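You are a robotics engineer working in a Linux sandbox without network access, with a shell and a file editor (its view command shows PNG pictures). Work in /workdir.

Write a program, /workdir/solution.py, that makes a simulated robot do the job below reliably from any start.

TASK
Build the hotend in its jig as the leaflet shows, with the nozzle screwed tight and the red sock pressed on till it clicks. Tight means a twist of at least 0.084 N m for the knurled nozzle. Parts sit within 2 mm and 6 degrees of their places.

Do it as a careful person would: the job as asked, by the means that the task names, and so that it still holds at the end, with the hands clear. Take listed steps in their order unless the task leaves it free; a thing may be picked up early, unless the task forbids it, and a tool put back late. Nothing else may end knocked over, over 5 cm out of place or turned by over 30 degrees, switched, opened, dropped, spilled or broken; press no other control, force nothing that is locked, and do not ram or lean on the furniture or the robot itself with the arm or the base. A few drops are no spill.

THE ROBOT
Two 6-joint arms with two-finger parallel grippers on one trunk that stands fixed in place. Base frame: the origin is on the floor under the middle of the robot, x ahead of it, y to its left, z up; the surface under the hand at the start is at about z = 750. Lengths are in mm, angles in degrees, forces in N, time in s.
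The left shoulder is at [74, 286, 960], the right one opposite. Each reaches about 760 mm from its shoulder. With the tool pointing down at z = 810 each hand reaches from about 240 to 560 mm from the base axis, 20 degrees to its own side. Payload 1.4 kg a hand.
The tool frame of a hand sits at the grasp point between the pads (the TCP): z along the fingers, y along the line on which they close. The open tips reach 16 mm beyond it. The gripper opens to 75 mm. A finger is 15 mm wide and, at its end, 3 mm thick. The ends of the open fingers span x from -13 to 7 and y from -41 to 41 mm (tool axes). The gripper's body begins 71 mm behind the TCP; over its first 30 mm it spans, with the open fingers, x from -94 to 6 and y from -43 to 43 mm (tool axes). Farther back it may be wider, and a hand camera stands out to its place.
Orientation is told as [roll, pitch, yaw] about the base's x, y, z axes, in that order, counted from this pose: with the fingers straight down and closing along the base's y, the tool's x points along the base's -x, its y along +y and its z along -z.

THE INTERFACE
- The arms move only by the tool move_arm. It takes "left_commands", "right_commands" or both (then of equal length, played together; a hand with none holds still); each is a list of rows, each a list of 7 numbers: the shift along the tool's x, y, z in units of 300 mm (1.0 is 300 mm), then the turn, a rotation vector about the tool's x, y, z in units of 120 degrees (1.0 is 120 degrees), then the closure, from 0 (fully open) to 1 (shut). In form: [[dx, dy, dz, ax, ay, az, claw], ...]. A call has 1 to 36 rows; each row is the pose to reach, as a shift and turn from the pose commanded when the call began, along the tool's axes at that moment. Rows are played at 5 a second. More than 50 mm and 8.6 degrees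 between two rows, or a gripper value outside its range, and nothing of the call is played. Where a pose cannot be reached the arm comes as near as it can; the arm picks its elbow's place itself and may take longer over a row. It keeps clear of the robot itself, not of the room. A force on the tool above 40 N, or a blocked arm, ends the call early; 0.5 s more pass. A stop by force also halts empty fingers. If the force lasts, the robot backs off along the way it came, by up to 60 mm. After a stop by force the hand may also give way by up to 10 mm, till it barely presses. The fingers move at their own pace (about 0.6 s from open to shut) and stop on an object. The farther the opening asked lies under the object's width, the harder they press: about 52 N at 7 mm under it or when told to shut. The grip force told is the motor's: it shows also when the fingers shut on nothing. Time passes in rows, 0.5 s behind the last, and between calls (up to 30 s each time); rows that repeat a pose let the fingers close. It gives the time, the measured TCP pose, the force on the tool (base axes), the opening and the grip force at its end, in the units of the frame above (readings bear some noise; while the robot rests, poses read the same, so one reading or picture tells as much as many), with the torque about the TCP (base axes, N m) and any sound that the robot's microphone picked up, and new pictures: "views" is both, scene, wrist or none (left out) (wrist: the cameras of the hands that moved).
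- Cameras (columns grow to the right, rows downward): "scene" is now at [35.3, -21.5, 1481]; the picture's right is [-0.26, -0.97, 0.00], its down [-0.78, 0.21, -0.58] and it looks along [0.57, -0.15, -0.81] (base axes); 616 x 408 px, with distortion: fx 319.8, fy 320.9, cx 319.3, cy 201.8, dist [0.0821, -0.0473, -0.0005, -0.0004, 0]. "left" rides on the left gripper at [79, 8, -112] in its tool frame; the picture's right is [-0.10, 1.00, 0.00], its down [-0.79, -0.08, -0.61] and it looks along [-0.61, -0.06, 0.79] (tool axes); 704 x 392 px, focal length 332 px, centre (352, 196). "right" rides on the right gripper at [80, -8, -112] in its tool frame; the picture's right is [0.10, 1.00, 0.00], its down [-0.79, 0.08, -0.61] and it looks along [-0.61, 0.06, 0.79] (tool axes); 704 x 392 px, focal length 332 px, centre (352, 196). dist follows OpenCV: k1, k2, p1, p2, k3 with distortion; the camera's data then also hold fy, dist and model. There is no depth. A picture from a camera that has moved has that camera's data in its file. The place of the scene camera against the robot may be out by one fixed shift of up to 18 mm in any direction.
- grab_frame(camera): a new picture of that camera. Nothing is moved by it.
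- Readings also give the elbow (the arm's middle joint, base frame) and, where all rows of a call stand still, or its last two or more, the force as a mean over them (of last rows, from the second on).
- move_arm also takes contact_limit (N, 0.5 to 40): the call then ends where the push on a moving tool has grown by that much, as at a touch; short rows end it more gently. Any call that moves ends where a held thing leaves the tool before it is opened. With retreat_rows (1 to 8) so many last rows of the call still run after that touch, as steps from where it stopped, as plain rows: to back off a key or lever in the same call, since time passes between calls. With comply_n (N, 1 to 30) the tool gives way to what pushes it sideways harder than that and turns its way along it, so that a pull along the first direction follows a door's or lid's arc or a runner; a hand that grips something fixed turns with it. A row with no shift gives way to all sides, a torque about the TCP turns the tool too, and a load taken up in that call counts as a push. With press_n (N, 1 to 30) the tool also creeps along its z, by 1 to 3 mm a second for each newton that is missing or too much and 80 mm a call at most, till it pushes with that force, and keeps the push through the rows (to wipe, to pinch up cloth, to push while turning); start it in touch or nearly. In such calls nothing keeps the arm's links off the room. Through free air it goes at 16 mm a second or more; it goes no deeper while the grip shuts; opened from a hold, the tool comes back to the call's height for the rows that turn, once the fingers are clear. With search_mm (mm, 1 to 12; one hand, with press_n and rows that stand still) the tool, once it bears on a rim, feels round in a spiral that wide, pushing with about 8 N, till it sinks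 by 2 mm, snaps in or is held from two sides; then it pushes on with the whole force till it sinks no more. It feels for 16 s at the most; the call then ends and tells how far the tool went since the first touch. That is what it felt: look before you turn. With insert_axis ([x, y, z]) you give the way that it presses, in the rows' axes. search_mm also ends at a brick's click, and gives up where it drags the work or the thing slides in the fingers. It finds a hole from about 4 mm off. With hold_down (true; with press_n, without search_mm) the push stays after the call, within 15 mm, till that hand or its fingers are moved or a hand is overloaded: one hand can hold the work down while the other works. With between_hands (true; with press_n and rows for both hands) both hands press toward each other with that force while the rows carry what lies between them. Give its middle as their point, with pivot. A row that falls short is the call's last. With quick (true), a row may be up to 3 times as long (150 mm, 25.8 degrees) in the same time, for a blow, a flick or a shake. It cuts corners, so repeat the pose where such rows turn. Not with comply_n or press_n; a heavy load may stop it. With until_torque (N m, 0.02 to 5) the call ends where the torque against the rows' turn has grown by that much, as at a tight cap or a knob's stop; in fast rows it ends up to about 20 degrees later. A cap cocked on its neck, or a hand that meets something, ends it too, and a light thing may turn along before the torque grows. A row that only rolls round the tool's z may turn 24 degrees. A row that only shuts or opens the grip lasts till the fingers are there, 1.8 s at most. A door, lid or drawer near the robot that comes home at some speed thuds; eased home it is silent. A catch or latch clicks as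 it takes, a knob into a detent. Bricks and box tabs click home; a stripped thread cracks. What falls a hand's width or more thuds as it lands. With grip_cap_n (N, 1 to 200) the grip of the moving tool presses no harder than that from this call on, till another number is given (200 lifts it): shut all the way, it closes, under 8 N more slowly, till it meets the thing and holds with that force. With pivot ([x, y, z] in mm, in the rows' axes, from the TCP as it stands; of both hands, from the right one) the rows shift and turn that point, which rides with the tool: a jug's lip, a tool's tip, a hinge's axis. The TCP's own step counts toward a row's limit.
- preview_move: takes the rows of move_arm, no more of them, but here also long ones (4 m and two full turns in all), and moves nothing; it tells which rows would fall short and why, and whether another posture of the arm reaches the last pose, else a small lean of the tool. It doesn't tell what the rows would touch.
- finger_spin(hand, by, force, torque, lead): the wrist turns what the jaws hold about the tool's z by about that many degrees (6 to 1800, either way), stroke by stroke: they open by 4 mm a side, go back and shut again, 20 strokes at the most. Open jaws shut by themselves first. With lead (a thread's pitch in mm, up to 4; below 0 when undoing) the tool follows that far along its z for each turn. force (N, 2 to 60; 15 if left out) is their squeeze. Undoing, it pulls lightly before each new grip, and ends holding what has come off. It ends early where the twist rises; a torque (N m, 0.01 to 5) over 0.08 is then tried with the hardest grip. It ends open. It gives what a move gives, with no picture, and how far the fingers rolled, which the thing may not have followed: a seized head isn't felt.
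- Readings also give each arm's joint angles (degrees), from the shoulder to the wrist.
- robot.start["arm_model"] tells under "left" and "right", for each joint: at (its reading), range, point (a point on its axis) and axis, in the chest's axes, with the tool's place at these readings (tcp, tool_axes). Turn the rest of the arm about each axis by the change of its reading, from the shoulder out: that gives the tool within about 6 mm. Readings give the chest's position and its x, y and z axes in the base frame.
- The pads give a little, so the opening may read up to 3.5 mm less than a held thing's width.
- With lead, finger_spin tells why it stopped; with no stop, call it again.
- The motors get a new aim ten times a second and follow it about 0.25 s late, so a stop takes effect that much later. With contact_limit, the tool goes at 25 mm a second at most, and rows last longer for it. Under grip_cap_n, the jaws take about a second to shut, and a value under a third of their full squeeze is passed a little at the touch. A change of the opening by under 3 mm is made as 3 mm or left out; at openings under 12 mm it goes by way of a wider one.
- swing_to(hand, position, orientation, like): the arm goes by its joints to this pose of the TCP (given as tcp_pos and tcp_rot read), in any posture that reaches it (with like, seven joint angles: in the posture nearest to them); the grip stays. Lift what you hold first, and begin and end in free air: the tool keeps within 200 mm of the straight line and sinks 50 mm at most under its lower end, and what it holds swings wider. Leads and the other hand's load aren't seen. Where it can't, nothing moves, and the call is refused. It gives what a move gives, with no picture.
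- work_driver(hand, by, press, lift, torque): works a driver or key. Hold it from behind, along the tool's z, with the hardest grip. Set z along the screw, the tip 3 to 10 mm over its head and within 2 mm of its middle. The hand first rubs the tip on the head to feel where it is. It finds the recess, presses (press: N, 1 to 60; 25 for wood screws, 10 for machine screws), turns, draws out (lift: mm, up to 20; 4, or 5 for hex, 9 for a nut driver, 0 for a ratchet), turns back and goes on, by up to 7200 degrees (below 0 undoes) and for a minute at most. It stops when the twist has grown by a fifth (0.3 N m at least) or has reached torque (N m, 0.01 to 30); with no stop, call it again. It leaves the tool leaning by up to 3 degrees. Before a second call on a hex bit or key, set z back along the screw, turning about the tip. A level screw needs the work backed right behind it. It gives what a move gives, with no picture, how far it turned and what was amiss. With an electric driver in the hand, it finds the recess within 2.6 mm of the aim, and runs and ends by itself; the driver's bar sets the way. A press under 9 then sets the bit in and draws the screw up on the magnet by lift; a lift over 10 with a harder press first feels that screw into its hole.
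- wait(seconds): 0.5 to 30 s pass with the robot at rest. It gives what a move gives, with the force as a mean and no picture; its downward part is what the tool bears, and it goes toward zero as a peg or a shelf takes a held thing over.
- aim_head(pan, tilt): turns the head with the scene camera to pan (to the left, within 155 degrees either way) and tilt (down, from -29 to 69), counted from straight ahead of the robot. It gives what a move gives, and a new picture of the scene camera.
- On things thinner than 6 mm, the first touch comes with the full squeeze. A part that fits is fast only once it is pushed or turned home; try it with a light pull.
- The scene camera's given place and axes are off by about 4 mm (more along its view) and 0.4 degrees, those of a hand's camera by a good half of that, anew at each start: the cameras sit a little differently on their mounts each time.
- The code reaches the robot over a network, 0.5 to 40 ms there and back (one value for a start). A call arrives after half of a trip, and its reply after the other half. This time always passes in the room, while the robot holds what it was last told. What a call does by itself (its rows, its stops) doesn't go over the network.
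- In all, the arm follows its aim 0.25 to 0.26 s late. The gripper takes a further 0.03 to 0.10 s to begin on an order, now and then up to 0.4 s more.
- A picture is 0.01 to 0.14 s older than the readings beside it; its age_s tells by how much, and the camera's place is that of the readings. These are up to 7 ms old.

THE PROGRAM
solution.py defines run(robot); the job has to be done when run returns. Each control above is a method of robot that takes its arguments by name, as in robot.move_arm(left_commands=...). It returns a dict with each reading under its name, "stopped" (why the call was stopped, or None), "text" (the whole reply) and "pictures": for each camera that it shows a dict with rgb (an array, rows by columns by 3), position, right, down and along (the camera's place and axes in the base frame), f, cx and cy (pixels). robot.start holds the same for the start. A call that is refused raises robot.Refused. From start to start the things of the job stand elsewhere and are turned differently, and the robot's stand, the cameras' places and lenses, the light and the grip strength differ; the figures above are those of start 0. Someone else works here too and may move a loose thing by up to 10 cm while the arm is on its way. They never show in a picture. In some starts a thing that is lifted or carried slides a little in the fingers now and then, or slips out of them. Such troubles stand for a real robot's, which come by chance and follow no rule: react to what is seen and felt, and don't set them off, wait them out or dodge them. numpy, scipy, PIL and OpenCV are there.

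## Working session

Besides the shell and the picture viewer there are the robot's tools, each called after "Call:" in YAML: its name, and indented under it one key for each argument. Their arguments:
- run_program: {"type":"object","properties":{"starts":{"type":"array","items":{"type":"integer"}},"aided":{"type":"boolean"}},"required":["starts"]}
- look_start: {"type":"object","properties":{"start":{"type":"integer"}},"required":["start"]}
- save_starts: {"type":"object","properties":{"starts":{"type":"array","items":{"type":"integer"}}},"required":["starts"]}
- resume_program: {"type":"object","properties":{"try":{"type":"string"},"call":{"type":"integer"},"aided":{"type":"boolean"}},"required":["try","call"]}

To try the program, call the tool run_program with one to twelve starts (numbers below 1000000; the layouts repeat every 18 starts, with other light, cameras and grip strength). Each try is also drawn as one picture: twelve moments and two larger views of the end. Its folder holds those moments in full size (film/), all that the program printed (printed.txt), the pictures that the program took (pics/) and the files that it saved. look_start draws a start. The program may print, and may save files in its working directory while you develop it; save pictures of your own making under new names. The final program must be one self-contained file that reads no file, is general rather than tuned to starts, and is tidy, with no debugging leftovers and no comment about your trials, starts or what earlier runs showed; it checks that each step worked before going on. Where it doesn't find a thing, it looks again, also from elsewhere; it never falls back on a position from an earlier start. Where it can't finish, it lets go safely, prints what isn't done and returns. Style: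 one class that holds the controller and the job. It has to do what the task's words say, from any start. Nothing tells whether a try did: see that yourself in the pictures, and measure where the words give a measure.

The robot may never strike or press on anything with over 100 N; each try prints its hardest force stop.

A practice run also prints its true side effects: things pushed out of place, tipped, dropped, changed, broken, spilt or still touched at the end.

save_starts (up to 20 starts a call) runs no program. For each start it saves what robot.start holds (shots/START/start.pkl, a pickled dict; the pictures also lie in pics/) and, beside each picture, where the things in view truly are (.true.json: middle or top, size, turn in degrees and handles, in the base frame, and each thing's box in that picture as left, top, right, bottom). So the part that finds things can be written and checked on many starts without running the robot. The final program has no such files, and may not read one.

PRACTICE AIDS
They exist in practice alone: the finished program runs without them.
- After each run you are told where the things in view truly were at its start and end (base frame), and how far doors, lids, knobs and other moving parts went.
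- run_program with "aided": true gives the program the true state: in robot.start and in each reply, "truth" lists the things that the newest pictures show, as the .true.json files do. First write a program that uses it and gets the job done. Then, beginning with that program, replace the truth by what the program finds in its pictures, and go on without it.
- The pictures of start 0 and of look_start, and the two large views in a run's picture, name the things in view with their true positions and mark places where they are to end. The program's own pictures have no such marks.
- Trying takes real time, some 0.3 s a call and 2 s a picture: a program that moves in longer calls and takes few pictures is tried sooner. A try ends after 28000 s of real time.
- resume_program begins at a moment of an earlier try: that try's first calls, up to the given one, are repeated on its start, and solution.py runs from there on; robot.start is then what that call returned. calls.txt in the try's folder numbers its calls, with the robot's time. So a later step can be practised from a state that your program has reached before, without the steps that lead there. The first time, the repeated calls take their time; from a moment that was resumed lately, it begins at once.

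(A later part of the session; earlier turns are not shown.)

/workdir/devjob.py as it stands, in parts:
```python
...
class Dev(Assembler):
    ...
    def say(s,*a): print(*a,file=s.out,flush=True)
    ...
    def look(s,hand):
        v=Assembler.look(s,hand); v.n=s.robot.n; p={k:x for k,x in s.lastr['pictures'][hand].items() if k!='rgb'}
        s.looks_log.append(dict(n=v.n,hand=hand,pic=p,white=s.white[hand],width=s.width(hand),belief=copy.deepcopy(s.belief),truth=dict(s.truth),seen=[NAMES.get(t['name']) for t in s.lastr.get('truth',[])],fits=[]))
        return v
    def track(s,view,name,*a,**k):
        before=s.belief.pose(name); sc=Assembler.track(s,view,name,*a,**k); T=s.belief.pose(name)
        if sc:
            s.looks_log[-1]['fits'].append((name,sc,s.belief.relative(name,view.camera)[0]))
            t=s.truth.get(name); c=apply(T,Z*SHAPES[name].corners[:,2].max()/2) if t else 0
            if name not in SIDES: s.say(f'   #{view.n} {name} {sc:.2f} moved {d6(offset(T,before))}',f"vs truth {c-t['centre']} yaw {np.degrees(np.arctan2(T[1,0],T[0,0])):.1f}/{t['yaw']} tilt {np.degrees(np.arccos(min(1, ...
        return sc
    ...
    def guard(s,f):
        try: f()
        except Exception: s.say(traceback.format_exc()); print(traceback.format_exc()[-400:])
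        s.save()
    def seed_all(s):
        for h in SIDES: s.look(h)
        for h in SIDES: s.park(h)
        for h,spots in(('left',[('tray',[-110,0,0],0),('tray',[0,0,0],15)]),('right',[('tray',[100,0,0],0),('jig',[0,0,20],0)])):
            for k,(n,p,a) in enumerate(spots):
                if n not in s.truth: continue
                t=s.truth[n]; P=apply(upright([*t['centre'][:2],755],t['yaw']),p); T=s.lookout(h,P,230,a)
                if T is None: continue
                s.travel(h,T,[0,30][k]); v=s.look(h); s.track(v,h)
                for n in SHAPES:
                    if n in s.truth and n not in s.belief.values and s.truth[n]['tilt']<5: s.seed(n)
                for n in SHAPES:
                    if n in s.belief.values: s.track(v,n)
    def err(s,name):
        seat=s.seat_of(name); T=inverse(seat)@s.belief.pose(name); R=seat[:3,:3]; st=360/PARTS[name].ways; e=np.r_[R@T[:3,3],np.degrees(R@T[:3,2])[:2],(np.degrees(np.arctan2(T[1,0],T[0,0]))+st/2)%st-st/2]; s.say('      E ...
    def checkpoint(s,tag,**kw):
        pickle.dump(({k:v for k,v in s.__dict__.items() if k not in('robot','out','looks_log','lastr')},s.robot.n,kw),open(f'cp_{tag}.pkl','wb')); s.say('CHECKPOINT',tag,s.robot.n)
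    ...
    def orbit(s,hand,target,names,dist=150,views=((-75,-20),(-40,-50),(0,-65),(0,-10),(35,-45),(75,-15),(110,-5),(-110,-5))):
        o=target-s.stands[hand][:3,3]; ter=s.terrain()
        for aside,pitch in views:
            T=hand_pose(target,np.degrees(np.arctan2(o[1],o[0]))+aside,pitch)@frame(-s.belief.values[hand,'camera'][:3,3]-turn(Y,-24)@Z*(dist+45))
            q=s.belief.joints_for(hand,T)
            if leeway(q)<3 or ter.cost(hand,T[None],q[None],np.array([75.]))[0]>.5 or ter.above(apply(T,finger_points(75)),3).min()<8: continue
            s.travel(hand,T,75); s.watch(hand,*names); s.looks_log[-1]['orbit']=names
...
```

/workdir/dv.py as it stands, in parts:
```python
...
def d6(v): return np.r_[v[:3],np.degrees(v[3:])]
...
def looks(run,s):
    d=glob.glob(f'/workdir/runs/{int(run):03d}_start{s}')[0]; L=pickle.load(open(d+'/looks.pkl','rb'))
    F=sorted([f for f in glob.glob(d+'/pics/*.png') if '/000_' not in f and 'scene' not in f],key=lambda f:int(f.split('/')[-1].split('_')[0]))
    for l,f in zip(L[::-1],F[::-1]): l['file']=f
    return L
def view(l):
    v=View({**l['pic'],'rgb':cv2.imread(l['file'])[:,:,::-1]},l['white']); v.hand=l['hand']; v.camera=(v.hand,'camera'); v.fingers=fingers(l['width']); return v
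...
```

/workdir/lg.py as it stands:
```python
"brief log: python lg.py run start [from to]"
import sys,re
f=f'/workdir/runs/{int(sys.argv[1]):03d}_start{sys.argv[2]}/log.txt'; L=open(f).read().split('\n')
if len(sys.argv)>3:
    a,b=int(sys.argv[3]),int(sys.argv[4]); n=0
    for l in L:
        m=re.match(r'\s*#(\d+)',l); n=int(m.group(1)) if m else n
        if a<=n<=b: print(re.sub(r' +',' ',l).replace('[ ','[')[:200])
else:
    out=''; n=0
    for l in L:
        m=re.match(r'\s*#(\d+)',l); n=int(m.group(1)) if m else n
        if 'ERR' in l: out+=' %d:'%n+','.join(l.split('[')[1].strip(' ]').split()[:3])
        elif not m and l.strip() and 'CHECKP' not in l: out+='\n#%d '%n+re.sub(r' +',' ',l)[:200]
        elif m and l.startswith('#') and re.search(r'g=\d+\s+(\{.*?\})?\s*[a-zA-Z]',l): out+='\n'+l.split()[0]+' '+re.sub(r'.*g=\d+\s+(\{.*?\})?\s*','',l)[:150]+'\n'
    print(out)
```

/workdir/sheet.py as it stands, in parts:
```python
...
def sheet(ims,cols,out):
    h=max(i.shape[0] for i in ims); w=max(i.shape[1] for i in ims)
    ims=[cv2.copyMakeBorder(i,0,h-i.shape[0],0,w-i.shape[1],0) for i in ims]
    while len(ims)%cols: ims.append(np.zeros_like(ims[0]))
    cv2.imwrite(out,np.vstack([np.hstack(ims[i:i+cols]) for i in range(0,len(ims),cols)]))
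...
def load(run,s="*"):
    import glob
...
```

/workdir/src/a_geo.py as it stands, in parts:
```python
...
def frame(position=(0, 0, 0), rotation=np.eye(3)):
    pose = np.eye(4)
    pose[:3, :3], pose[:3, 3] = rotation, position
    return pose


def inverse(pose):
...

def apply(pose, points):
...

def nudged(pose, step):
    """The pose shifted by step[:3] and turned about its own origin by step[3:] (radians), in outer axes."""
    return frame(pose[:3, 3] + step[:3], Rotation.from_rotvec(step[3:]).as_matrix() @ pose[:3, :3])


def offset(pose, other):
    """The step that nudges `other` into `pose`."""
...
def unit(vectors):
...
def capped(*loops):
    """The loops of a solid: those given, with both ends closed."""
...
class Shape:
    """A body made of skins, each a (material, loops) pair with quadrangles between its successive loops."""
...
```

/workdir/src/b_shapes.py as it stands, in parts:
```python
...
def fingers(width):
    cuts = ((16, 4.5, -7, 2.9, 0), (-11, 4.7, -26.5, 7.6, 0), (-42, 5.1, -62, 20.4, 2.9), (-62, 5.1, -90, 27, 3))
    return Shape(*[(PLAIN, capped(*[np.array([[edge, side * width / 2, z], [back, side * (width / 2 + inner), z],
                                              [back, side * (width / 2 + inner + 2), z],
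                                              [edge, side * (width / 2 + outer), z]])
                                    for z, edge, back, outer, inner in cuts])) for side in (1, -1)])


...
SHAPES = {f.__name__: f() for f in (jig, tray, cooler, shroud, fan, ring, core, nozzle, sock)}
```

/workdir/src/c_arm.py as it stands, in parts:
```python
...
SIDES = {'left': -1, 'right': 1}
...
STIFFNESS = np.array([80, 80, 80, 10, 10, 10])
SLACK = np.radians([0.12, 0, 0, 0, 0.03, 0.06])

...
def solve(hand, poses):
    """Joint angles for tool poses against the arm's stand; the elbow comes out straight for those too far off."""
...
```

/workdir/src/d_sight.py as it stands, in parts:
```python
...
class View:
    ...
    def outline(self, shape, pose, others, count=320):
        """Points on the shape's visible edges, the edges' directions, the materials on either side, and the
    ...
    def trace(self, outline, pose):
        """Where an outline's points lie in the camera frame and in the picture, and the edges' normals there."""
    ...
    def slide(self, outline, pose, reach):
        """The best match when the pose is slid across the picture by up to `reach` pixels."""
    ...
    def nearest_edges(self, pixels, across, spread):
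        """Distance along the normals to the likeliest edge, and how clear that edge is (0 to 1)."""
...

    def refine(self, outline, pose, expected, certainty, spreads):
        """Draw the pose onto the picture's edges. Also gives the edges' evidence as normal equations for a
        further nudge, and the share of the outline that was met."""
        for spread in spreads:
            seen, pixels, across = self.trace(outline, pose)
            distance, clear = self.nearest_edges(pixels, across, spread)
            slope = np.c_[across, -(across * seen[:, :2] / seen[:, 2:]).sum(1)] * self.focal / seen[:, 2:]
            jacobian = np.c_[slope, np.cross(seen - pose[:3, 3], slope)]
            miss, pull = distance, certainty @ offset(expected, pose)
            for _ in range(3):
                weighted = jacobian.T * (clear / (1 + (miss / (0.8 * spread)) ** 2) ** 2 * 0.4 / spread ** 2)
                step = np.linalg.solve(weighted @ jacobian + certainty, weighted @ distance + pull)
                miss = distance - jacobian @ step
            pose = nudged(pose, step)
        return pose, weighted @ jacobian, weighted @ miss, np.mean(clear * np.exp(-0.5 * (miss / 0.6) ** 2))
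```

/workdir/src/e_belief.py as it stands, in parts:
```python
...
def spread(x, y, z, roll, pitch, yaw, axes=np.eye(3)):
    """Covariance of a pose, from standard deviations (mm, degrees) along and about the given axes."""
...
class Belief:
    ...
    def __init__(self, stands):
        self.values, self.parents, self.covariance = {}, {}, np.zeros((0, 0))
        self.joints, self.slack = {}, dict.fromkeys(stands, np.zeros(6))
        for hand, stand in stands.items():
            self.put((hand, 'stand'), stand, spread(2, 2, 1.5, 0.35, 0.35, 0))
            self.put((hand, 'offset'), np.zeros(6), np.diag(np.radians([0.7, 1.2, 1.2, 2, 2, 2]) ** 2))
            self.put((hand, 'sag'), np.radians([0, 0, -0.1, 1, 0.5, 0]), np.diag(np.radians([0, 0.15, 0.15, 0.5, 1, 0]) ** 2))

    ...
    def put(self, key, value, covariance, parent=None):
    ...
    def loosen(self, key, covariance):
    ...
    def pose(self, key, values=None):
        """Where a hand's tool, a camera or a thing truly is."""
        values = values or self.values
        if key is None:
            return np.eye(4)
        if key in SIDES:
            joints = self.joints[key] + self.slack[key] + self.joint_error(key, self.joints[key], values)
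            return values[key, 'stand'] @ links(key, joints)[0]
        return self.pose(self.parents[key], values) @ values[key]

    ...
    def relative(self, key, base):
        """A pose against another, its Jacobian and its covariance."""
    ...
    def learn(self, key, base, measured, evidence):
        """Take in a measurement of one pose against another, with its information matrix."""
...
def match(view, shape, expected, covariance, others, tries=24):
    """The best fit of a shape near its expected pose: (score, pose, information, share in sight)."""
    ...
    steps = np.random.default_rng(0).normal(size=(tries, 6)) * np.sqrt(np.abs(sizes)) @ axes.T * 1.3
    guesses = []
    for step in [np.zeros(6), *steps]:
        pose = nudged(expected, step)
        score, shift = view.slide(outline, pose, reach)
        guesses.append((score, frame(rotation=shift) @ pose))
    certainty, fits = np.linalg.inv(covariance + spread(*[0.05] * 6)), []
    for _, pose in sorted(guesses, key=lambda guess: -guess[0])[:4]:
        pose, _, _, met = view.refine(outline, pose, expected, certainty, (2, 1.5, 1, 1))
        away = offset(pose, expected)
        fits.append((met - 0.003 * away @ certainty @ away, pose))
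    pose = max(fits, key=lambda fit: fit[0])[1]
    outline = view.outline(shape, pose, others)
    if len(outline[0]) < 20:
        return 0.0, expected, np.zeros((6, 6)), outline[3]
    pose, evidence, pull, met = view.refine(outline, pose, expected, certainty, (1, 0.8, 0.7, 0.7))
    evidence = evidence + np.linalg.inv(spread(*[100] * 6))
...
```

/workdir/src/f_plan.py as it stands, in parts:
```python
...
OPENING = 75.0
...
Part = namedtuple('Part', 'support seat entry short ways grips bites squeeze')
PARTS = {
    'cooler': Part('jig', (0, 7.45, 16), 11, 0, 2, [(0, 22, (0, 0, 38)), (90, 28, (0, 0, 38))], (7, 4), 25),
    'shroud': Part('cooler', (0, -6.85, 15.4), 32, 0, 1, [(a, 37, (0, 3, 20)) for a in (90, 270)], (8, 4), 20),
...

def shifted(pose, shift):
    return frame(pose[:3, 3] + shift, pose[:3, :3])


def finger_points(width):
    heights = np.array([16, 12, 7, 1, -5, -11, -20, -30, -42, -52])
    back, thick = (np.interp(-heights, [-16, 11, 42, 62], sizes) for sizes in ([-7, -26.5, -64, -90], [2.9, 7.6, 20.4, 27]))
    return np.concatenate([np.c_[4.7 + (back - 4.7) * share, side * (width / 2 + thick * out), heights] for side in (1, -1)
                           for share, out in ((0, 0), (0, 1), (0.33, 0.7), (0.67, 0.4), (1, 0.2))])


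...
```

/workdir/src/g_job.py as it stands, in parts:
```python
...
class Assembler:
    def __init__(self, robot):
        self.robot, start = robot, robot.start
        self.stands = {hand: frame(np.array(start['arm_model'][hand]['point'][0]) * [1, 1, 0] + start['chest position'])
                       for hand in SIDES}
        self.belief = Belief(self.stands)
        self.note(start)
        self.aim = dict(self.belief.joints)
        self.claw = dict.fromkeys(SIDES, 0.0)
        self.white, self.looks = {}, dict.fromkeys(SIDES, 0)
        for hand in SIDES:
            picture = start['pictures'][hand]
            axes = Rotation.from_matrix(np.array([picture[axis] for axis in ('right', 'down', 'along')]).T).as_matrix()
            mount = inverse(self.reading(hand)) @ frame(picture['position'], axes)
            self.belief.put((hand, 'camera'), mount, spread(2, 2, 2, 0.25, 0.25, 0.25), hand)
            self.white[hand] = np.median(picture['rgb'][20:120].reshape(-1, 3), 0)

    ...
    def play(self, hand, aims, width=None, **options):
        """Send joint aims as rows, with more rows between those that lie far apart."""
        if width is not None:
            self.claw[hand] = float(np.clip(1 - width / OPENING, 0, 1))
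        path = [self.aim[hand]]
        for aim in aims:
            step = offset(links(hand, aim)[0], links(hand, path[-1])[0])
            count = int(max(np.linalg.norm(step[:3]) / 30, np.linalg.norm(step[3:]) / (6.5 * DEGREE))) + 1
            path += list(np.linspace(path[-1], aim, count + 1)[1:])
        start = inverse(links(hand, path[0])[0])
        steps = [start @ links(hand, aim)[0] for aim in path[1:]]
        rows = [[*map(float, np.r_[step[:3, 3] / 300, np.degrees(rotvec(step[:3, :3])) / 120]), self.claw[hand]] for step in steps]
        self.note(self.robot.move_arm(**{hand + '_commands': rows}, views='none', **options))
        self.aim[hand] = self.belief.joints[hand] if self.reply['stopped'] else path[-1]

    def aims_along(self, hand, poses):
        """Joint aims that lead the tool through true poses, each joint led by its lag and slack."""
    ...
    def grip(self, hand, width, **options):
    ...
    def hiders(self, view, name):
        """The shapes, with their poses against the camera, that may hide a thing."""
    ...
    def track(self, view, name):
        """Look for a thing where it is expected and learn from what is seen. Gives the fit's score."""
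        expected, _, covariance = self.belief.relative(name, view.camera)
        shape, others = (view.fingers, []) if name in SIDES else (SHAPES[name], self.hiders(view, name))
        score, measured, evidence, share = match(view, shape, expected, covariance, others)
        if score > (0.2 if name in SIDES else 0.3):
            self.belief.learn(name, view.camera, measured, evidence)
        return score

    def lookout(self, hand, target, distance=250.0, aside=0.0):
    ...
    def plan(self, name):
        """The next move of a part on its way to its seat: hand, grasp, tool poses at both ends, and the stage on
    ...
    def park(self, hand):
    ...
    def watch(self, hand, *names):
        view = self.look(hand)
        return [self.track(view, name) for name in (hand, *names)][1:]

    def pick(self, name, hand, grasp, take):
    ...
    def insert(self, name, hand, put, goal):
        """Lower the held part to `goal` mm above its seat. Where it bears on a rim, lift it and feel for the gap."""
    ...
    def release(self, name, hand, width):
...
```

```bash
cd /workdir; export OPENBLAS_NUM_THREADS=1; python3 - <<'EOF'
from dv import *
for run,s,hand in((14,0,'right'),(18,6,'right'),(14,2,'right')):
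    L=[l for l in looks(run,s) if l['hand']==hand]; M0=L[0]['belief'].values[hand,'camera']; E=inverse(M0); print(run,s,'f',L[0]['pic']['f'],'mount',M0[:3,3])
    tip=apply(E,[0,0,10]); ray=unit(tip)
    for l in L[:16:2]+L[-1:]:
        v=view(l); out=[]
        for d in(-6,-3,0,3,6):
            Bm=inverse(l['belief'].values[hand,'camera']); Bm=nudged(Bm,np.r_[ray*(d-(apply(Bm,[0,0,10])-tip)@ray),0,0,0])
            sc,m,ev,sh=match(v,v.fingers,Bm,spread(2,2,2,.25,.25,.25),[],8); out.append('%.2f:%+.1f'%(sc,(apply(m,[0,0,10])-tip)@ray))
        print(l['n'],'w',l['width'],'belief %+.1f'%((apply(inverse(l['belief'].values[hand,'camera']),[0,0,10])-tip)@ray),*out)
EOF
```

```text
14 0 f 332.5 mount [  79.73   -8.37 -112.42]
2 w 75.0 belief +0.0 0.29:-2.0 0.29:-2.0 0.38:+4.3 0.38:+4.4 0.39:+5.3
20 w 30.0 belief -2.7 0.27:-3.1 0.29:+0.4 0.33:+4.0 0.35:+4.9 0.35:+5.0
28 w 74.8 belief -2.5 0.27:-1.5 0.32:+2.2 0.38:+5.3 0.37:+4.6 0.38:+5.4
36 w 74.8 belief -2.4 0.26:-4.7 0.30:+2.6 0.39:+4.2 0.39:+4.4 0.39:+5.3
44 w 74.8 belief -2.4 0.27:-3.2 0.29:+2.6 0.38:+4.4 0.38:+4.4 0.38:+4.5
52 w 74.8 belief -2.3 0.27:-1.8 0.28:-1.7 0.35:+4.4 0.35:+4.4 0.35:+4.9
59 w 39.8 belief -2.2 0.25:-2.2 0.29:+1.1 0.34:+3.9 0.36:+5.2 0.36:+5.2
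69 w 27.5 belief -2.2 0.28:-1.5 0.29:-0.1 0.30:+3.6 0.30:+3.8 0.31:+4.8
225 w 29.5 belief -2.2 0.27:-3.3 0.27:-3.2 0.32:+4.1 0.31:+4.3 0.31:+5.1
18 6 f 332.5 mount [  79.13   -7.78 -112.31]
2 w 75.0 belief +0.0 0.30:-4.9 0.42:+2.2 0.43:+2.9 0.43:+2.9 0.36:+4.7
20 w 29.9 belief +4.1 0.38:-2.0 0.42:+1.4 0.42:+1.5 0.41:+2.7 0.38:+4.8
31 w 29.9 belief +4.1 0.39:-1.4 0.44:+1.6 0.44:+1.7 0.44:+2.6 0.37:+5.1
31 w 29.9 belief +4.1 0.39:-1.4 0.44:+1.6 0.44:+1.7 0.44:+2.6 0.37:+5.1
14 2 f 332.5 mount [  79.11   -7.38 -112.47]
2 w 75.0 belief +0.0 0.43:-4.3 0.42:-4.2 0.32:-1.1 0.23:+2.9 0.24:+5.6
20 w 30.0 belief -1.8 0.40:-5.0 0.37:-3.3 0.34:-0.5 0.33:+4.7 0.34:+6.1
27 w 74.8 belief -1.8 0.42:-4.6 0.42:-4.1 0.32:-1.6 0.28:+3.5 0.29:+7.0
35 w 74.8 belief -1.9 0.36:-5.2 0.42:-3.7 0.32:-1.8 0.25:+3.1 0.26:+6.9
43 w 74.8 belief -1.9 0.43:-4.3 0.43:-3.6 0.35:-1.4 0.29:+4.3 0.28:+6.8
51 w 74.8 belief -1.9 0.41:-4.7 0.43:-3.1 0.30:-0.1 0.25:+4.6 0.24:+6.7
57 w 39.7 belief -1.9 0.43:-5.2 0.40:-3.5 0.35:-1.6 0.27:+2.6 0.23:+9.4
67 w 0.0 belief -1.9 0.46:-1.6 0.45:-1.5 0.45:-1.5 0.38:+3.1 0.35:+6.7
155 w 36.3 belief -1.9 0.36:-4.9 0.34:-3.0 0.32:-1.9 0.24:+4.9 0.25:+8.3
```

```bash
cd /workdir
python3 - <<'EOF'
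from dv import *
ims=[]
for run,s,k in((7,3,0),(14,0,10),(7,3,3),(7,3,2)):
    l=looks(run,s)[k]; im=cv2.imread(l['file'])[::-1,::-1]; im=(255*(im/255.)**.55).astype(np.uint8); print(l['hand'],l['width'])
    ims.append(cv2.resize(np.ascontiguousarray(im[0:275,170:540]),None,fx=2,fy=2,interpolation=cv2.INTER_CUBIC))
sheet(ims,2,'v/a.png')
EOF
```

```text
left 75.0
right 74.8
right 30.0
right 0.0
```

View /workdir/v/a.png

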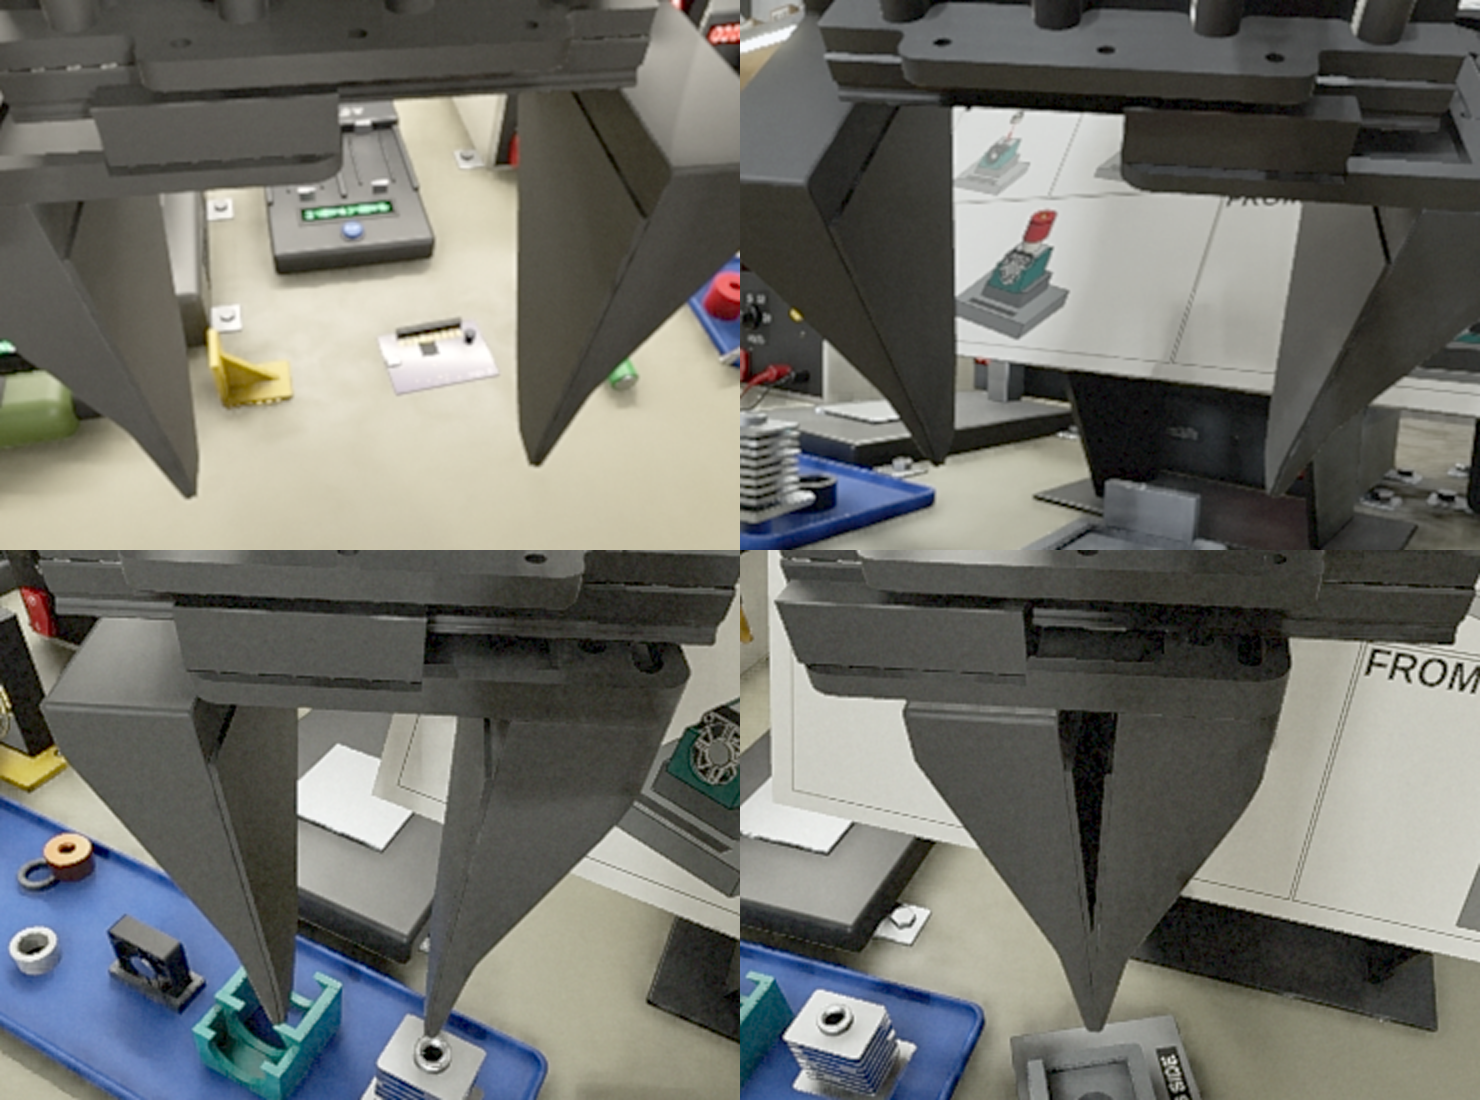

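```bash
cd /workdir; export OPENBLAS_NUM_THREADS=1; cat > bun.py <<'EOF'
"bundle fit of shape parameters. groups: dict(pose=, prior=(T,cov)|None, obs=[(view, make(par)->Shape, others(par,T)->list, keep(outline)->mask|None)])"
from dv import *
def locate(sh,P):
    a,b=sh.edges[:,0],sh.edges[:,1]; d=b-a; t=np.clip(((P[:,None]-a)*d).sum(2)/(d*d).sum(1),0,1); k=np.linalg.norm(a+t[...,None]*d-P[:,None],axis=2).argmin(1); return k,t[np.arange(len(P)),k]
def at(sh,k,t): return sh.edges[k,0]+(sh.edges[k,1]-sh.edges[k,0])*t[:,None]
def bundle(groups,par,free,spreads=(1.5,1,1,.7,.7,.6),count=400,damp=3):
    par=dict(par); m=len(free)
    for sig in spreads:
        A=np.zeros((m,m)); b=np.zeros(m); cache={}; keep=[]; mets=[]
        for g in groups:
            items=[]; T=g['pose']
            for v,make,others,sel in g['obs']:
                if make not in cache: cache[make]=(make(par),[make({**par,k:par[k]+.01}) for k in free])
                sh,D=cache[make]; o=v.outline(sh,T,others(par,T) if others else [],count)
                if sel: k=sel(o); o=(o[0][k],o[1][k],o[2][k],o[3])
                if len(o[0])>5: items.append((v,sh,D,o))
            if not items: continue
            T0,C=g.get('prior') or (T,spread(30,30,30,10,10,10)); W0=np.linalg.inv(C)
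            for it in range(3):
                Js,rs,ws,Ks=[],[],[],[]
                for v,sh,D,o in items:
                    seen,px,ac=v.trace(o,T); r,cl=v.nearest_edges(px,ac,sig); sl=np.c_[ac,-(ac*seen[:,:2]/seen[:,2:]).sum(1)]*v.focal/seen[:,2:]
                    Js.append(np.c_[sl,np.cross(seen-T[:3,3],sl)]); rs.append(r); ws.append(cl/(1+(r/(.8*sig))**2)**2)
                    if it==2:
                        k,t=locate(sh,o[0]); Ks.append(np.array([(sl*((at(d,k,t)-o[0])@T[:3,:3].T)).sum(1)/.01 if len(d.edges)==len(sh.edges) else 0*r for d in D]).reshape(m,len(r)).T); mets.append(np.mean(cl*np.exp(-.5*(r/.6)**2)))
                J,r,w=np.concatenate(Js),np.concatenate(rs),np.concatenate(ws); H=J.T@(J*w[:,None])+W0; gp=J.T@(w*r)+W0@offset(T0,T)
                if it<2: T=nudged(T,np.linalg.solve(H,gp))
            K=np.concatenate(Ks); B=J.T@(K*w[:,None]); A+=K.T@(K*w[:,None])-B.T@np.linalg.solve(H,B); b+=K.T@(w*r)-B.T@np.linalg.solve(H,gp); keep.append((g,T,H,gp,B))
        x=np.linalg.solve(A+np.eye(m)*damp,b)
        for k,d in zip(free,x): par[k]+=d
        for g,T,H,gp,B in keep: g['pose']=nudged(T,np.linalg.solve(H,gp-B@x))
    print('met %.3f'%np.mean(mets),",".join("%s=%.2f"%(k,par[k]) for k in free),"| weak:",[k for k,s in zip(free,np.sqrt(np.diag(np.linalg.inv(A+np.eye(m)*0.01)))) if s>0.2])
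    return par
EOF
cat > m_fin3.py <<'EOF'
from bun import *
from functools import lru_cache
def fing(w,p):
    cuts=((16,p['e0'],p['b0'],p['o0'],p['i0']),(p['z1'],p['e1'],p['b1'],p['o1'],p['i1']),(-42,p['e2'],p['b2'],p['o2'],p['i2']))
    return Shape(*[(PLAIN,capped(*[np.array([[e,s*w/2,z],[b,s*(w/2+i),z],[b,s*(w/2+i+2),z],[e,s*(w/2+o),z]]) for z,e,b,o,i in cuts])) for s in(1,-1)])
par=dict(e0=4.5,b0=-7,o0=2.9,i0=0.01,z1=-11,e1=4.7,b1=-26.5,o1=7.6,i1=0.02,e2=5.1,b2=-62,o2=20.4,i2=2.9)
mk=lru_cache(None)(lambda w:(lambda p:fing(w,p))); sel=lambda o:(o[2].min(1)<0)&(o[0][:,2]>-38)
G=[]
for run,s in [(7,k) for k in range(9)]+[(8,k) for k in(9,11,12,14,15,17)]:
    L=looks(run,s)
    for h in SIDES:
        P=[l for l in L[:8] if l['hand']==h][:3]; E=inverse(P[0]['belief'].values[h,'camera']); ray=unit(apply(E,[0,0,10])); V=[view(l) for l in P]
        for v in V: v.maps=v.colour=v.rgb=None
        best=[]
        for d in np.arange(-9,9.1,1.5):
            T=nudged(inverse(L[-1]['belief'].values[h,'camera']),np.zeros(6)); T=nudged(T,np.r_[ray*(d-(apply(T,[0,0,10])-apply(E,[0,0,10]))@ray),0,0,0]); sc=0
            for v,l in list(zip(V,P))[::-1]:
                o=v.outline(fing(l['width'],par),T,[]); k=sel(o); o=(o[0][k],o[1][k],o[2][k]); T,_,_,m=v.refine(o,T,T,np.linalg.inv(spread(1,1,1,.15,.15,.15)),(2,1,.7)); sc+=m
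            best.append((sc,d,T))
        sc,d,T=max(best,key=lambda b:b[0]); G.append(dict(pose=T,E=E,prior=(E,spread(3,3,3,.4,.4,.4)),obs=[(v,mk(round(l['width'])),None,sel) for v,l in zip(V,P)],tag=(s,h,sc/3)))
free=[k for k in par]
par=bundle(G,par,free); par=bundle(G,par,free,(1,.7,.7,.6))
D=np.array([d6(offset(inverse(g['pose']),inverse(g['E']))) for g in G]); print('mount error in tool axes mean',D.mean(0),'sd',D.std(0))
Dc=np.array([np.r_[g['E'][:3,:3]@d[:3],g['E'][:3,:3]@d[3:]] for g,d in zip(G,D)]); print('in camera axes',Dc.mean(0),Dc.std(0),np.abs(Dc).max(0))
pickle.dump((par,[(g['tag'],g['pose']) for g in G]),open('fin3.pkl','wb'))
EOF
time python3 m_fin3.py
```

```text
met 0.571 e0=5.49,b0=-7.15,o0=2.61,i0=0.09,z1=-10.72,e1=5.56,b1=-29.79,o1=7.36,i1=0.81,e2=6.01,b2=-58.75,o2=20.02,i2=3.01 | weak: ['e0', 'b0', 'e1', 'b1', 'e2', 'b2']
met 0.571 e0=5.61,b0=-7.17,o0=2.60,i0=0.10,z1=-10.73,e1=5.65,b1=-29.76,o1=7.37,i1=0.83,e2=6.10,b2=-58.72,o2=20.02,i2=3.03 | weak: ['e0', 'b0', 'e1', 'b1', 'e2', 'b2']
mount error in tool axes mean [-0.01 -0.34  0.94  0.03 -0.01  0.03] sd [2.31 1.09 2.5  0.18 0.15 0.17]
in camera axes [-0.3  -0.52  0.78  0.   -0.05 -0.  ] [1.08 1.46 3.08 0.15 0.19 0.16] [2.39 4.43 6.84 0.48 0.45 0.34]
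real	0m31.133s
user	0m29.436s
sys	0m1.409s
```

```bash
cd /workdir; export OPENBLAS_NUM_THREADS=1; python3 lg.py 14 2 1 22 | grep "cooler\|tray\|jig" | cut -c1-120
python3 - <<'EOF'
s=open('/workdir/src/d_sight.py').read()
i=s.index("    def refine(self")
s=s[:i]+'''    def misfit(self, outline, pose, spread):
        """How an outline's points move across their edges as the pose is nudged, how far they lie from the
        picture's edges, and how clear those are."""
        seen, pixels, across = self.trace(outline, pose)
        slope = np.c_[across, -(across * seen[:, :2] / seen[:, 2:]).sum(1)] * self.focal / seen[:, 2:]
        return np.c_[slope, np.cross(seen - pose[:3, 3], slope)], *self.nearest_edges(pixels, across, spread)


def refine(sights, pose, expected, certainty, spreads):
    """Draw a pose onto the edges in one or more (view, outline) pairs. Also gives the edges' evidence as normal
    equations for a further nudge, and the share of the outlines that was met."""
    for spread in spreads:
        jacobian, distance, clear = map(np.concatenate, zip(*[view.misfit(outline, pose, spread) for view, outline in sights]))
        miss, pull = distance, certainty @ offset(expected, pose)
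        for _ in range(3):
            weighted = jacobian.T * (clear / (1 + (miss / (0.8 * spread)) ** 2) ** 2 * 0.4 / spread ** 2)
            step = np.linalg.solve(weighted @ jacobian + certainty, weighted @ distance + pull)
            miss = distance - jacobian @ step
        pose = nudged(pose, step)
    return pose, weighted @ jacobian, weighted @ miss, np.mean(clear * np.exp(-0.5 * (miss / 0.6) ** 2))
'''
open('/workdir/src/d_sight.py','w').write(s)
s=open('/workdir/src/e_belief.py').read()
s=s.replace("view.refine(outline, pose,","refine([(view, outline)], pose,")
s+='''

def match_fingers(views, expected, covariance):
    """The tool's pose against its camera and the information on it, from the fingers' silhouettes."""
    sights = []
    for view in views:
        points, along, sides, _ = view.outline(view.fingers, expected, [], 400)
        rim = (sides.min(1) < 0) & (points[:, 2] > -38)
        sights.append((view, (points[rim], along[rim], sides[rim])))
    certainty, fits = np.linalg.inv(covariance), []
    for depth in np.arange(-12, 12.1, 1.5):
        for view, outline in sights:
            pose = shifted(expected, Z * depth)
            pose = frame(rotation=view.slide(outline, pose, 12)[1]) @ pose
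            fits.append(refine(sights, pose, expected, certainty, (2, 1.5, 1, 0.7, 0.7)))
    pose, evidence, pull, _ = max(fits, key=lambda fit: fit[3])
    return nudged(pose, np.linalg.solve(evidence, pull)), np.linalg.inv(np.linalg.inv(evidence) + spread(*[0.15] * 6))
'''
s=s.replace("""        self.joints, self.slack = {}, dict.fromkeys(stands, np.zeros(6))""","""        self.joints, self.slack, self.flex = {}, dict.fromkeys(stands, np.zeros(6)), dict.fromkeys(stands, np.zeros(6))""")
s=s.replace("joints = self.joints[key] + self.slack[key] + self.joint_error","joints = self.joints[key] + self.slack[key] + self.flex[key] + self.joint_error")
open('/workdir/src/e_belief.py','w').write(s)
s=open('/workdir/src/f_plan.py').read()
a='''def shifted(pose, shift):
    return frame(pose[:3, 3] + shift, pose[:3, :3])


'''
s=s.replace(a,'').replace("Part('jig', (0, 7.45, 16)","Part('jig', (0, 8, 16)")
s=s.replace("4.7 + (back - 4.7) * share","6.2 + (back - 6.2) * share").replace("[-7, -26.5, -64, -90]","[-7.5, -30, -62, -90]")
open('/workdir/src/f_plan.py','w').write(s)
s=open('/workdir/src/a_geo.py').read()
s=s.replace("def nudged(",a+"def nudged(")
open('/workdir/src/a_geo.py','w').write(s)
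s=open('/workdir/src/b_shapes.py').read()
s=s.replace("((16, 4.5, -7, 2.9, 0), (-11, 4.7, -26.5, 7.6, 0), (-42, 5.1, -62, 20.4, 2.9), (-62, 5.1, -90, 27, 3))","((16, 5.6, -7.2, 2.6, 0.1), (-10.7, 5.65, -29.8, 7.37, 0.83), (-42, 6.1, -58.7, 20, 3), (-62, 6.1, -90, 27, 3))")
open('/workdir/src/b_shapes.py','w').write(s)
s=open('/workdir/src/g_job.py').read()
s=s.replace("self.belief.put((hand, 'camera'), mount, spread(2, 2, 2, 0.25, 0.25, 0.25), hand)","self.belief.put((hand, 'camera'), mount, spread(1.3, 1.3, 3.5, 0.2, 0.2, 0.2, mount[:3, :3]), hand)")
s=s.replace('''        shape, others = (view.fingers, []) if name in SIDES else (SHAPES[name], self.hiders(view, name))
        score, measured, evidence, share = match(view, shape, expected, covariance, others)
        if score > (0.2 if name in SIDES else 0.3):
            self.belief.learn(name, view.camera, measured, evidence)
        return score
''','''        score, measured, evidence, share = match(view, SHAPES[name], expected, covariance, self.hiders(view, name))
        if score > 0.42:
            self.belief.learn(name, view.camera, measured, evidence)
        return score

    def calibrate(self, hand):
        """Find where a hand's camera truly sits, from the fingers as it sees them at three openings."""
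        views = []
        for width in (OPENING, 35, 0):
            self.grip(hand, width)
            views.append(self.look(hand))
        expected, _, covariance = self.belief.relative(hand, (hand, 'camera'))
        self.belief.learn(hand, (hand, 'camera'), *match_fingers(views, expected, covariance))
''')
s=s.replace("return [self.track(view, name) for name in (hand, *names)][1:]","return [self.track(view, name) for name in dict.fromkeys(names)]")
s=s.replace('''        expected, _, covariance = self.belief.relative(name, view.camera)
''','''        self.belief.loosen(name, spread(0.15, 0.15, 0, 0, 0, 0.15) if name in ('jig', 'tray') else spread(*[0.1] * 6))
        expected, _, covariance = self.belief.relative(name, view.camera)
''')
s=s.replace('''        self.aim[hand] = self.belief.joints[hand] if self.reply['stopped'] else path[-1]
''','''        self.aim[hand] = self.belief.joints[hand] if self.reply['stopped'] else path[-1]
        self.belief.flex[hand] = (self.belief.joints[hand] - self.aim[hand]) * FLEX
''')
open('/workdir/src/g_job.py','w').write(s)
s=open('/workdir/src/c_arm.py').read()
s=s.replace("SLACK = np","FLEX = np.array([0, 0, 0, 0.08, 0.08, 0])\nSLACK = np",1)
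open('/workdir/src/c_arm.py','w').write(s)
s=open('/workdir/devjob.py').read()
s=s.replace("""        for h in SIDES: s.look(h)
        for h in SIDES: s.park(h)""","""        for h in SIDES: s.park(h); s.calibrate(h)""").replace("v=s.look(h); s.track(v,h)","v=s.look(h)")
open('/workdir/devjob.py','w').write(s)
EOF
python3 - <<'EOF'
from dv import *
par,G=pickle.load(open('fin3.pkl','rb')); out=[]
for (s,h,_),T in G:
    P=[l for l in looks(7 if s<9 else 8,s)[:8] if l['hand']==h][:3]; E=inverse(P[0]['belief'].values[h,'camera']); t=time.time()
    m,ev=match_fingers([view(l) for l in P],E,spread(1.3,1.3,3.5,.2,.2,.2)+spread(0,0,0,0,0,0)); out.append(apply(m,[0,0,14])-apply(T,[0,0,14]))
print(np.abs(out).max(0),np.std(out,0),time.time()-t)
EOF
```

```text
 #7 jig 0.54 moved [0.5 0.1 0. 0. 0. -0.3] vs truth [0.5 0.1 0.3] yaw 166.7/167.0 tilt 0.0/0
 #7 tray 0.42 moved [2.6 0.6 -0. 0. -0. -0.8] vs truth [2.6 0.6 -0.3] yaw -90.8/-90.0 tilt 0.0/0
 #7 cooler 0.37 moved [3.5 -7.4 2. 3.6 1.3 0.5] vs truth [4. -8.9 1.9] yaw -89.5/-90.0 tilt 3.8/0
 #11 jig 0.39 moved [0.4 0. 0. 0. 0. 0.1] vs truth [-3.1 3.8 0.2] yaw 168.4/167.0 tilt 0.0/0
 #11 tray 0.26 moved [0. 0. 0. 0. 0. 0.] vs truth [-0.3 2.6 -0.4] yaw -90.5/-90.0 tilt 0.0/0
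 #11 cooler 0.27 moved [0. 0. 0. 0. 0. 0.] vs truth [4.4 -11.8 2.4] yaw -89.4/-90.0 tilt 4.2/0
 #16 tray 0.34 moved [-0. -0. -0. 0. -0. 0.1] vs truth [0.3 2. -0.5] yaw -90.6/-90.0 tilt 0.0/0
 #16 cooler 0.31 moved [-0.3 1.3 0.8 -0.3 0. 0.1] vs truth [4.4 -10.9 3.3] yaw -89.5/-90.0 tilt 3.9/0
 #20 jig 0.59 moved [1.1 -0.3 -0. 0. 0. 0.3] vs truth [-1.4 1.4 0.2] yaw 168.3/167.0 tilt 0.0/0
 #20 tray 0.32 moved [-0. -0. -0. -0. -0. -0.] vs truth [0.5 1.8 -0.5] yaw -90.5/-90.0 tilt 0.0/0
 #20 cooler 0.30 moved [0. -0. -0. 0.1 0.1 -0.1] vs truth [4.7 -10.9 3.4] yaw -89.6/-90.0 tilt 3.9/0
[0.06 0.14 0.5 ] [0.02 0.05 0.17] 1.7526092529296875
```

```bash
cd /workdir; cat > solution.py <<'EOF'
import sys; sys.path.insert(0,'/workdir')
from devjob import *
def run(robot):
    j=Dev(robot)
    def main():
        j.seed_all(); done=['jig']
        for name in ('cooler','shroud','fan','ring','core','nozzle'):
            j.checkpoint(name)
            hand,grasp,take,put,stage=j.plan(name); j.say('PLAN',name,hand,np.array(j.total),grasp.width,grasp.gap,stage is not None)
            if stage is not None: break
            j.pick(name,hand,grasp,take)
            j.insert(name,hand,put,PARTS[name].short)
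            j.checkpoint(name+'_in',hand=hand,grasp=grasp,put=put)
            j.release(name,hand,grasp.width+10); j.watch(hand,name,'jig'); j.err(name); done.append(name); j.say('TRUTH',j.truth[name]['centre'],j.truth[name]['foot_top_z'])
            if name in('cooler','fan','core','nozzle'): j.orbit('right',apply(j.belief.pose('jig'),[0,5,50]),list(done),160,((-75,-20),(-30,-55),(0,-10),(35,-45),(90,-10)))
        j.checkpoint('end')
    j.guard(main)
EOF
```

```text
(no output)
```

Call:
run_program:
  starts: [0,2]
  aided: true

```text
start 0: the program ran to its end; ended at 234 s after 193 calls; force stops 0; side effects: none; picture: runs/019_start0/film.png
truly, at the start (base frame, mm): hotend jig middle [517.0, -348.0, 772.0], turned -83.0 degrees; finned cooler middle [503.0, -191.0, 778.0], turned -74.0 degrees; fan shroud middle [535.0, -112.0, 767.0], turned -86.0 degrees; small fan middle [531.0, -55.0, 769.0], turned -86.0 degrees; insulator ring middle [512.0, -6.0, 759.0], turned -86.0 degrees; heater core middle [564.0, 15.0, 762.0], turned 80.0 degrees; knurled nozzle middle [506.0, 57.0, 776.0], turned -86.0 degrees; silicone sock middle [538.0, 87.0, 765.0], turned -86.0 degrees; battery cell middle [510.0, 190.0, 759.0], turned 0.0 degrees; hotend tray middle [531.0, -50.0, 763.0], turned -86.0 degrees; battery cell middle [520.0, 225.0, 759.0], turned 0.0 degrees; test fan middle [619.0, 140.0, 792.0], turned to 0.0 degrees (shut 0.0, open 360.0); leaflet middle [676.0, -315.0, 919.0], turned -90.0 degrees; pasted board middle [525.0, 300.0, 756.0], turned -86.0 degrees
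truly, at the end (base frame, mm): hotend jig middle [517.0, -348.0, 772.0], turned -83.0 degrees; finned cooler middle [525.0, -347.0, 790.0], turned -83.0 degrees; fan shroud middle [518.0, -348.0, 795.0], turned -82.0 degrees; small fan middle [505.0, -350.0, 799.0], turned -82.0 degrees; insulator ring middle [524.0, -347.0, 815.0], turned -113.0 degrees; heater core middle [562.0, 17.0, 762.0], turned 80.0 degrees; knurled nozzle middle [504.0, 60.0, 776.0], turned -87.0 degrees; silicone sock middle [537.0, 90.0, 765.0], turned -87.0 degrees; leaflet middle [676.0, -315.0, 919.0], turned -90.0 degrees; soldering iron cord middle [606.0, -478.0, 756.0]; soldering iron middle [625.0, -540.0, 789.0], turned -90.0 degrees; iron rest middle [600.0, -540.0, 774.0], turned -90.0 degrees; hotend tray middle [528.0, -47.0, 763.0], turned -87.0 degrees; rough bracket middle [520.0, 420.0, 771.0], turned -90.0 degrees; reflow hot plate start button middle [552.0, 475.0, 778.0], slid to -0.0 (shut 0.0, open 3.0); pasted board middle [525.0, 300.0, 756.0], turned -86.0 degrees
truly, parts that move: test fan turns from 0 (shut) to 360 (open) degrees: 0 at the start, 0 to 0 on the way, 0 at the end; reflow hot plate start button slides from 0 (shut) to 3 (open) mm: -0 at the start, -0 to -0 on the way, -0 at the end; cell charger test button slides from 0 (shut) to 3 (open) mm: -0 at the start, -0 to -0 on the way, -0 at the end; bench power supply volts dial turns from 0 (shut) to 180 (open) degrees: 0 at the start, 0 to 0 on the way, 0 at the end; bench power supply power switch turns from -7 (shut) to 7 (open) degrees: -7 at the start, -7 to -7 on the way, -7 at the end; insert press knob slides from 0 (shut) to 75 (open) mm: -0 at the start, -0 to -0 on the way, -0 at the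 end; bench power supply output button slides from 0 (shut) to 3 (open) mm: -0 at the start, -0 to -0 on the way, -0 at the end; heat insert press power switch turns from -7 (shut) to 7 (open) degrees: -7 at the start, -7 to -7 on the way, -7 at the end
          ~~~~~~^^^^^^
  File "/workdir/src/g_job.py", line 178, in plan
    start, takes = self.options(terrain, name, grasps, self.belief.pose(name))
                                                       ~~~~~~~~~~~~~~~~^^^^^^
  File "/workdir/src/e_belief.py", line 69, in pose
    return self.pose(self.parents[key], values) @ values[key]
                     ~~~~~~~~~~~~^^^^^
KeyError: 'core'

calls 193 looks 48 real 745 cpu 52

start 2: the program ran to its end; ended at 178 s after 117 calls; force stops 0; side effects: he duct is still touched; picture: runs/019_start2/film.png
truly, at the start (base frame, mm): hotend jig middle [445.0, -193.0, 772.0], turned 167.0 degrees; finned cooler middle [479.0, -70.0, 779.0], turned -90.0 degrees; fan shroud middle [462.0, -1.0, 767.0], turned 83.0 degrees; small fan middle [479.0, 50.0, 769.0], turned -90.0 degrees; insulator ring middle [463.0, 100.0, 759.0], turned -90.0 degrees; heater core middle [441.0, 178.0, 762.0], turned -13.0 degrees; knurled nozzle middle [528.0, 102.0, 762.0], turned 179.0 degrees; silicone sock middle [493.0, 176.0, 765.0], turned 82.0 degrees; rough bracket middle [470.0, 520.0, 771.0], turned -90.0 degrees; pasted board middle [475.0, 400.0, 756.0], turned -86.0 degrees; battery cell middle [470.0, 325.0, 759.0], turned 0.0 degrees; reflow hot plate start button middle [502.0, 575.0, 778.0], slid to -0.0 (shut 0.0, open 3.0); battery cell middle [460.0, 290.0, 759.0], turned 0.0 degrees; leaflet middle [626.0, -215.0, 919.0], turned -90.0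 degrees; cell charger test button middle [580.0, 440.0, 775.0], slid to -0.0 (shut 0.0, open 3.0); hotend tray middle [479.0, 55.0, 763.0], turned -90.0 degrees
truly, at the end (base frame, mm): hotend jig middle [445.0, -193.0, 772.0], turned 167.0 degrees; finned cooler middle [443.0, -201.0, 790.0], turned -13.0 degrees; fan shroud middle [442.0, -208.0, 809.0], turned -12.0 degrees; small fan middle [478.0, 49.0, 769.0], turned -90.0 degrees; insulator ring middle [462.0, 99.0, 759.0], turned -90.0 degrees; heater core middle [441.0, 177.0, 762.0], turned -14.0 degrees; knurled nozzle middle [527.0, 101.0, 762.0], turned 176.0 degrees; silicone sock middle [493.0, 175.0, 765.0], turned 82.0 degrees; leaflet middle [626.0, -215.0, 919.0], turned -90.0 degrees; soldering iron cord middle [556.0, -378.0, 756.0]; soldering iron middle [575.0, -440.0, 789.0], turned -90.0 degrees; hotend tray middle [478.0, 54.0, 763.0], turned -90.0 degrees; iron rest middle [550.0, -440.0, 774.0], turned -90.0 degrees; pasted board middle [475.0, 400.0, 756.0], turned -86.0 degrees; rough bracket middle [470.0, 520.0, 771.0], turned -90.0 degrees; battery cell middle [470.0, 325.0, 759.0], turned 0.0 degrees
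truly, parts that move: reflow hot plate start button slides from 0 (shut) to 3 (open) mm: -0 at the start, -0 to -0 on the way, -0 at the end; cell charger test button slides from 0 (shut) to 3 (open) mm: -0 at the start, -0 to -0 on the way, -0 at the end; test fan turns from 0 (shut) to 360 (open) degrees: 0 at the start, 0 to 0 on the way, 0 at the end; bench power supply output button slides from 0 (shut) to 3 (open) mm: -0 at the start, -0 to -0 on the way, -0 at the end; bench power supply volts dial turns from 0 (shut) to 180 (open) degrees: 0 at the start, 0 to 0 on the way, 0 at the end; bench power supply power switch turns from -7 (shut) to 7 (open) degrees: -7 at the start, -7 to -7 on the way, -7 at the end; insert press knob slides from 0 (shut) to 75 (open) mm: -0 at the start, -0 to -0 on the way, -0 at the end; fume extractor power switch turns from -7 (shut) to 7 (open) degrees: -7 at the start, -7 to -7 on the way, -7 at the end
Traceback (most recent call last):
  File "/workdir/devjob.py", line 49, in guard
    try: f()
         ~^^
  File "solution.py", line 12, in main
    j.insert(name,hand,put,PARTS[name].short)
    ~~~~~~~~^^^^^^^^^^^^^^^^^^^^^^^^^^^^^^^^^
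  File "/workdir/src/g_job.py", line 291, in insert
    raise Trouble(f'the {name} does not go in')
g_job.Trouble: the shroud does not go in

calls 117 looks 32 real 602 cpu 37
```

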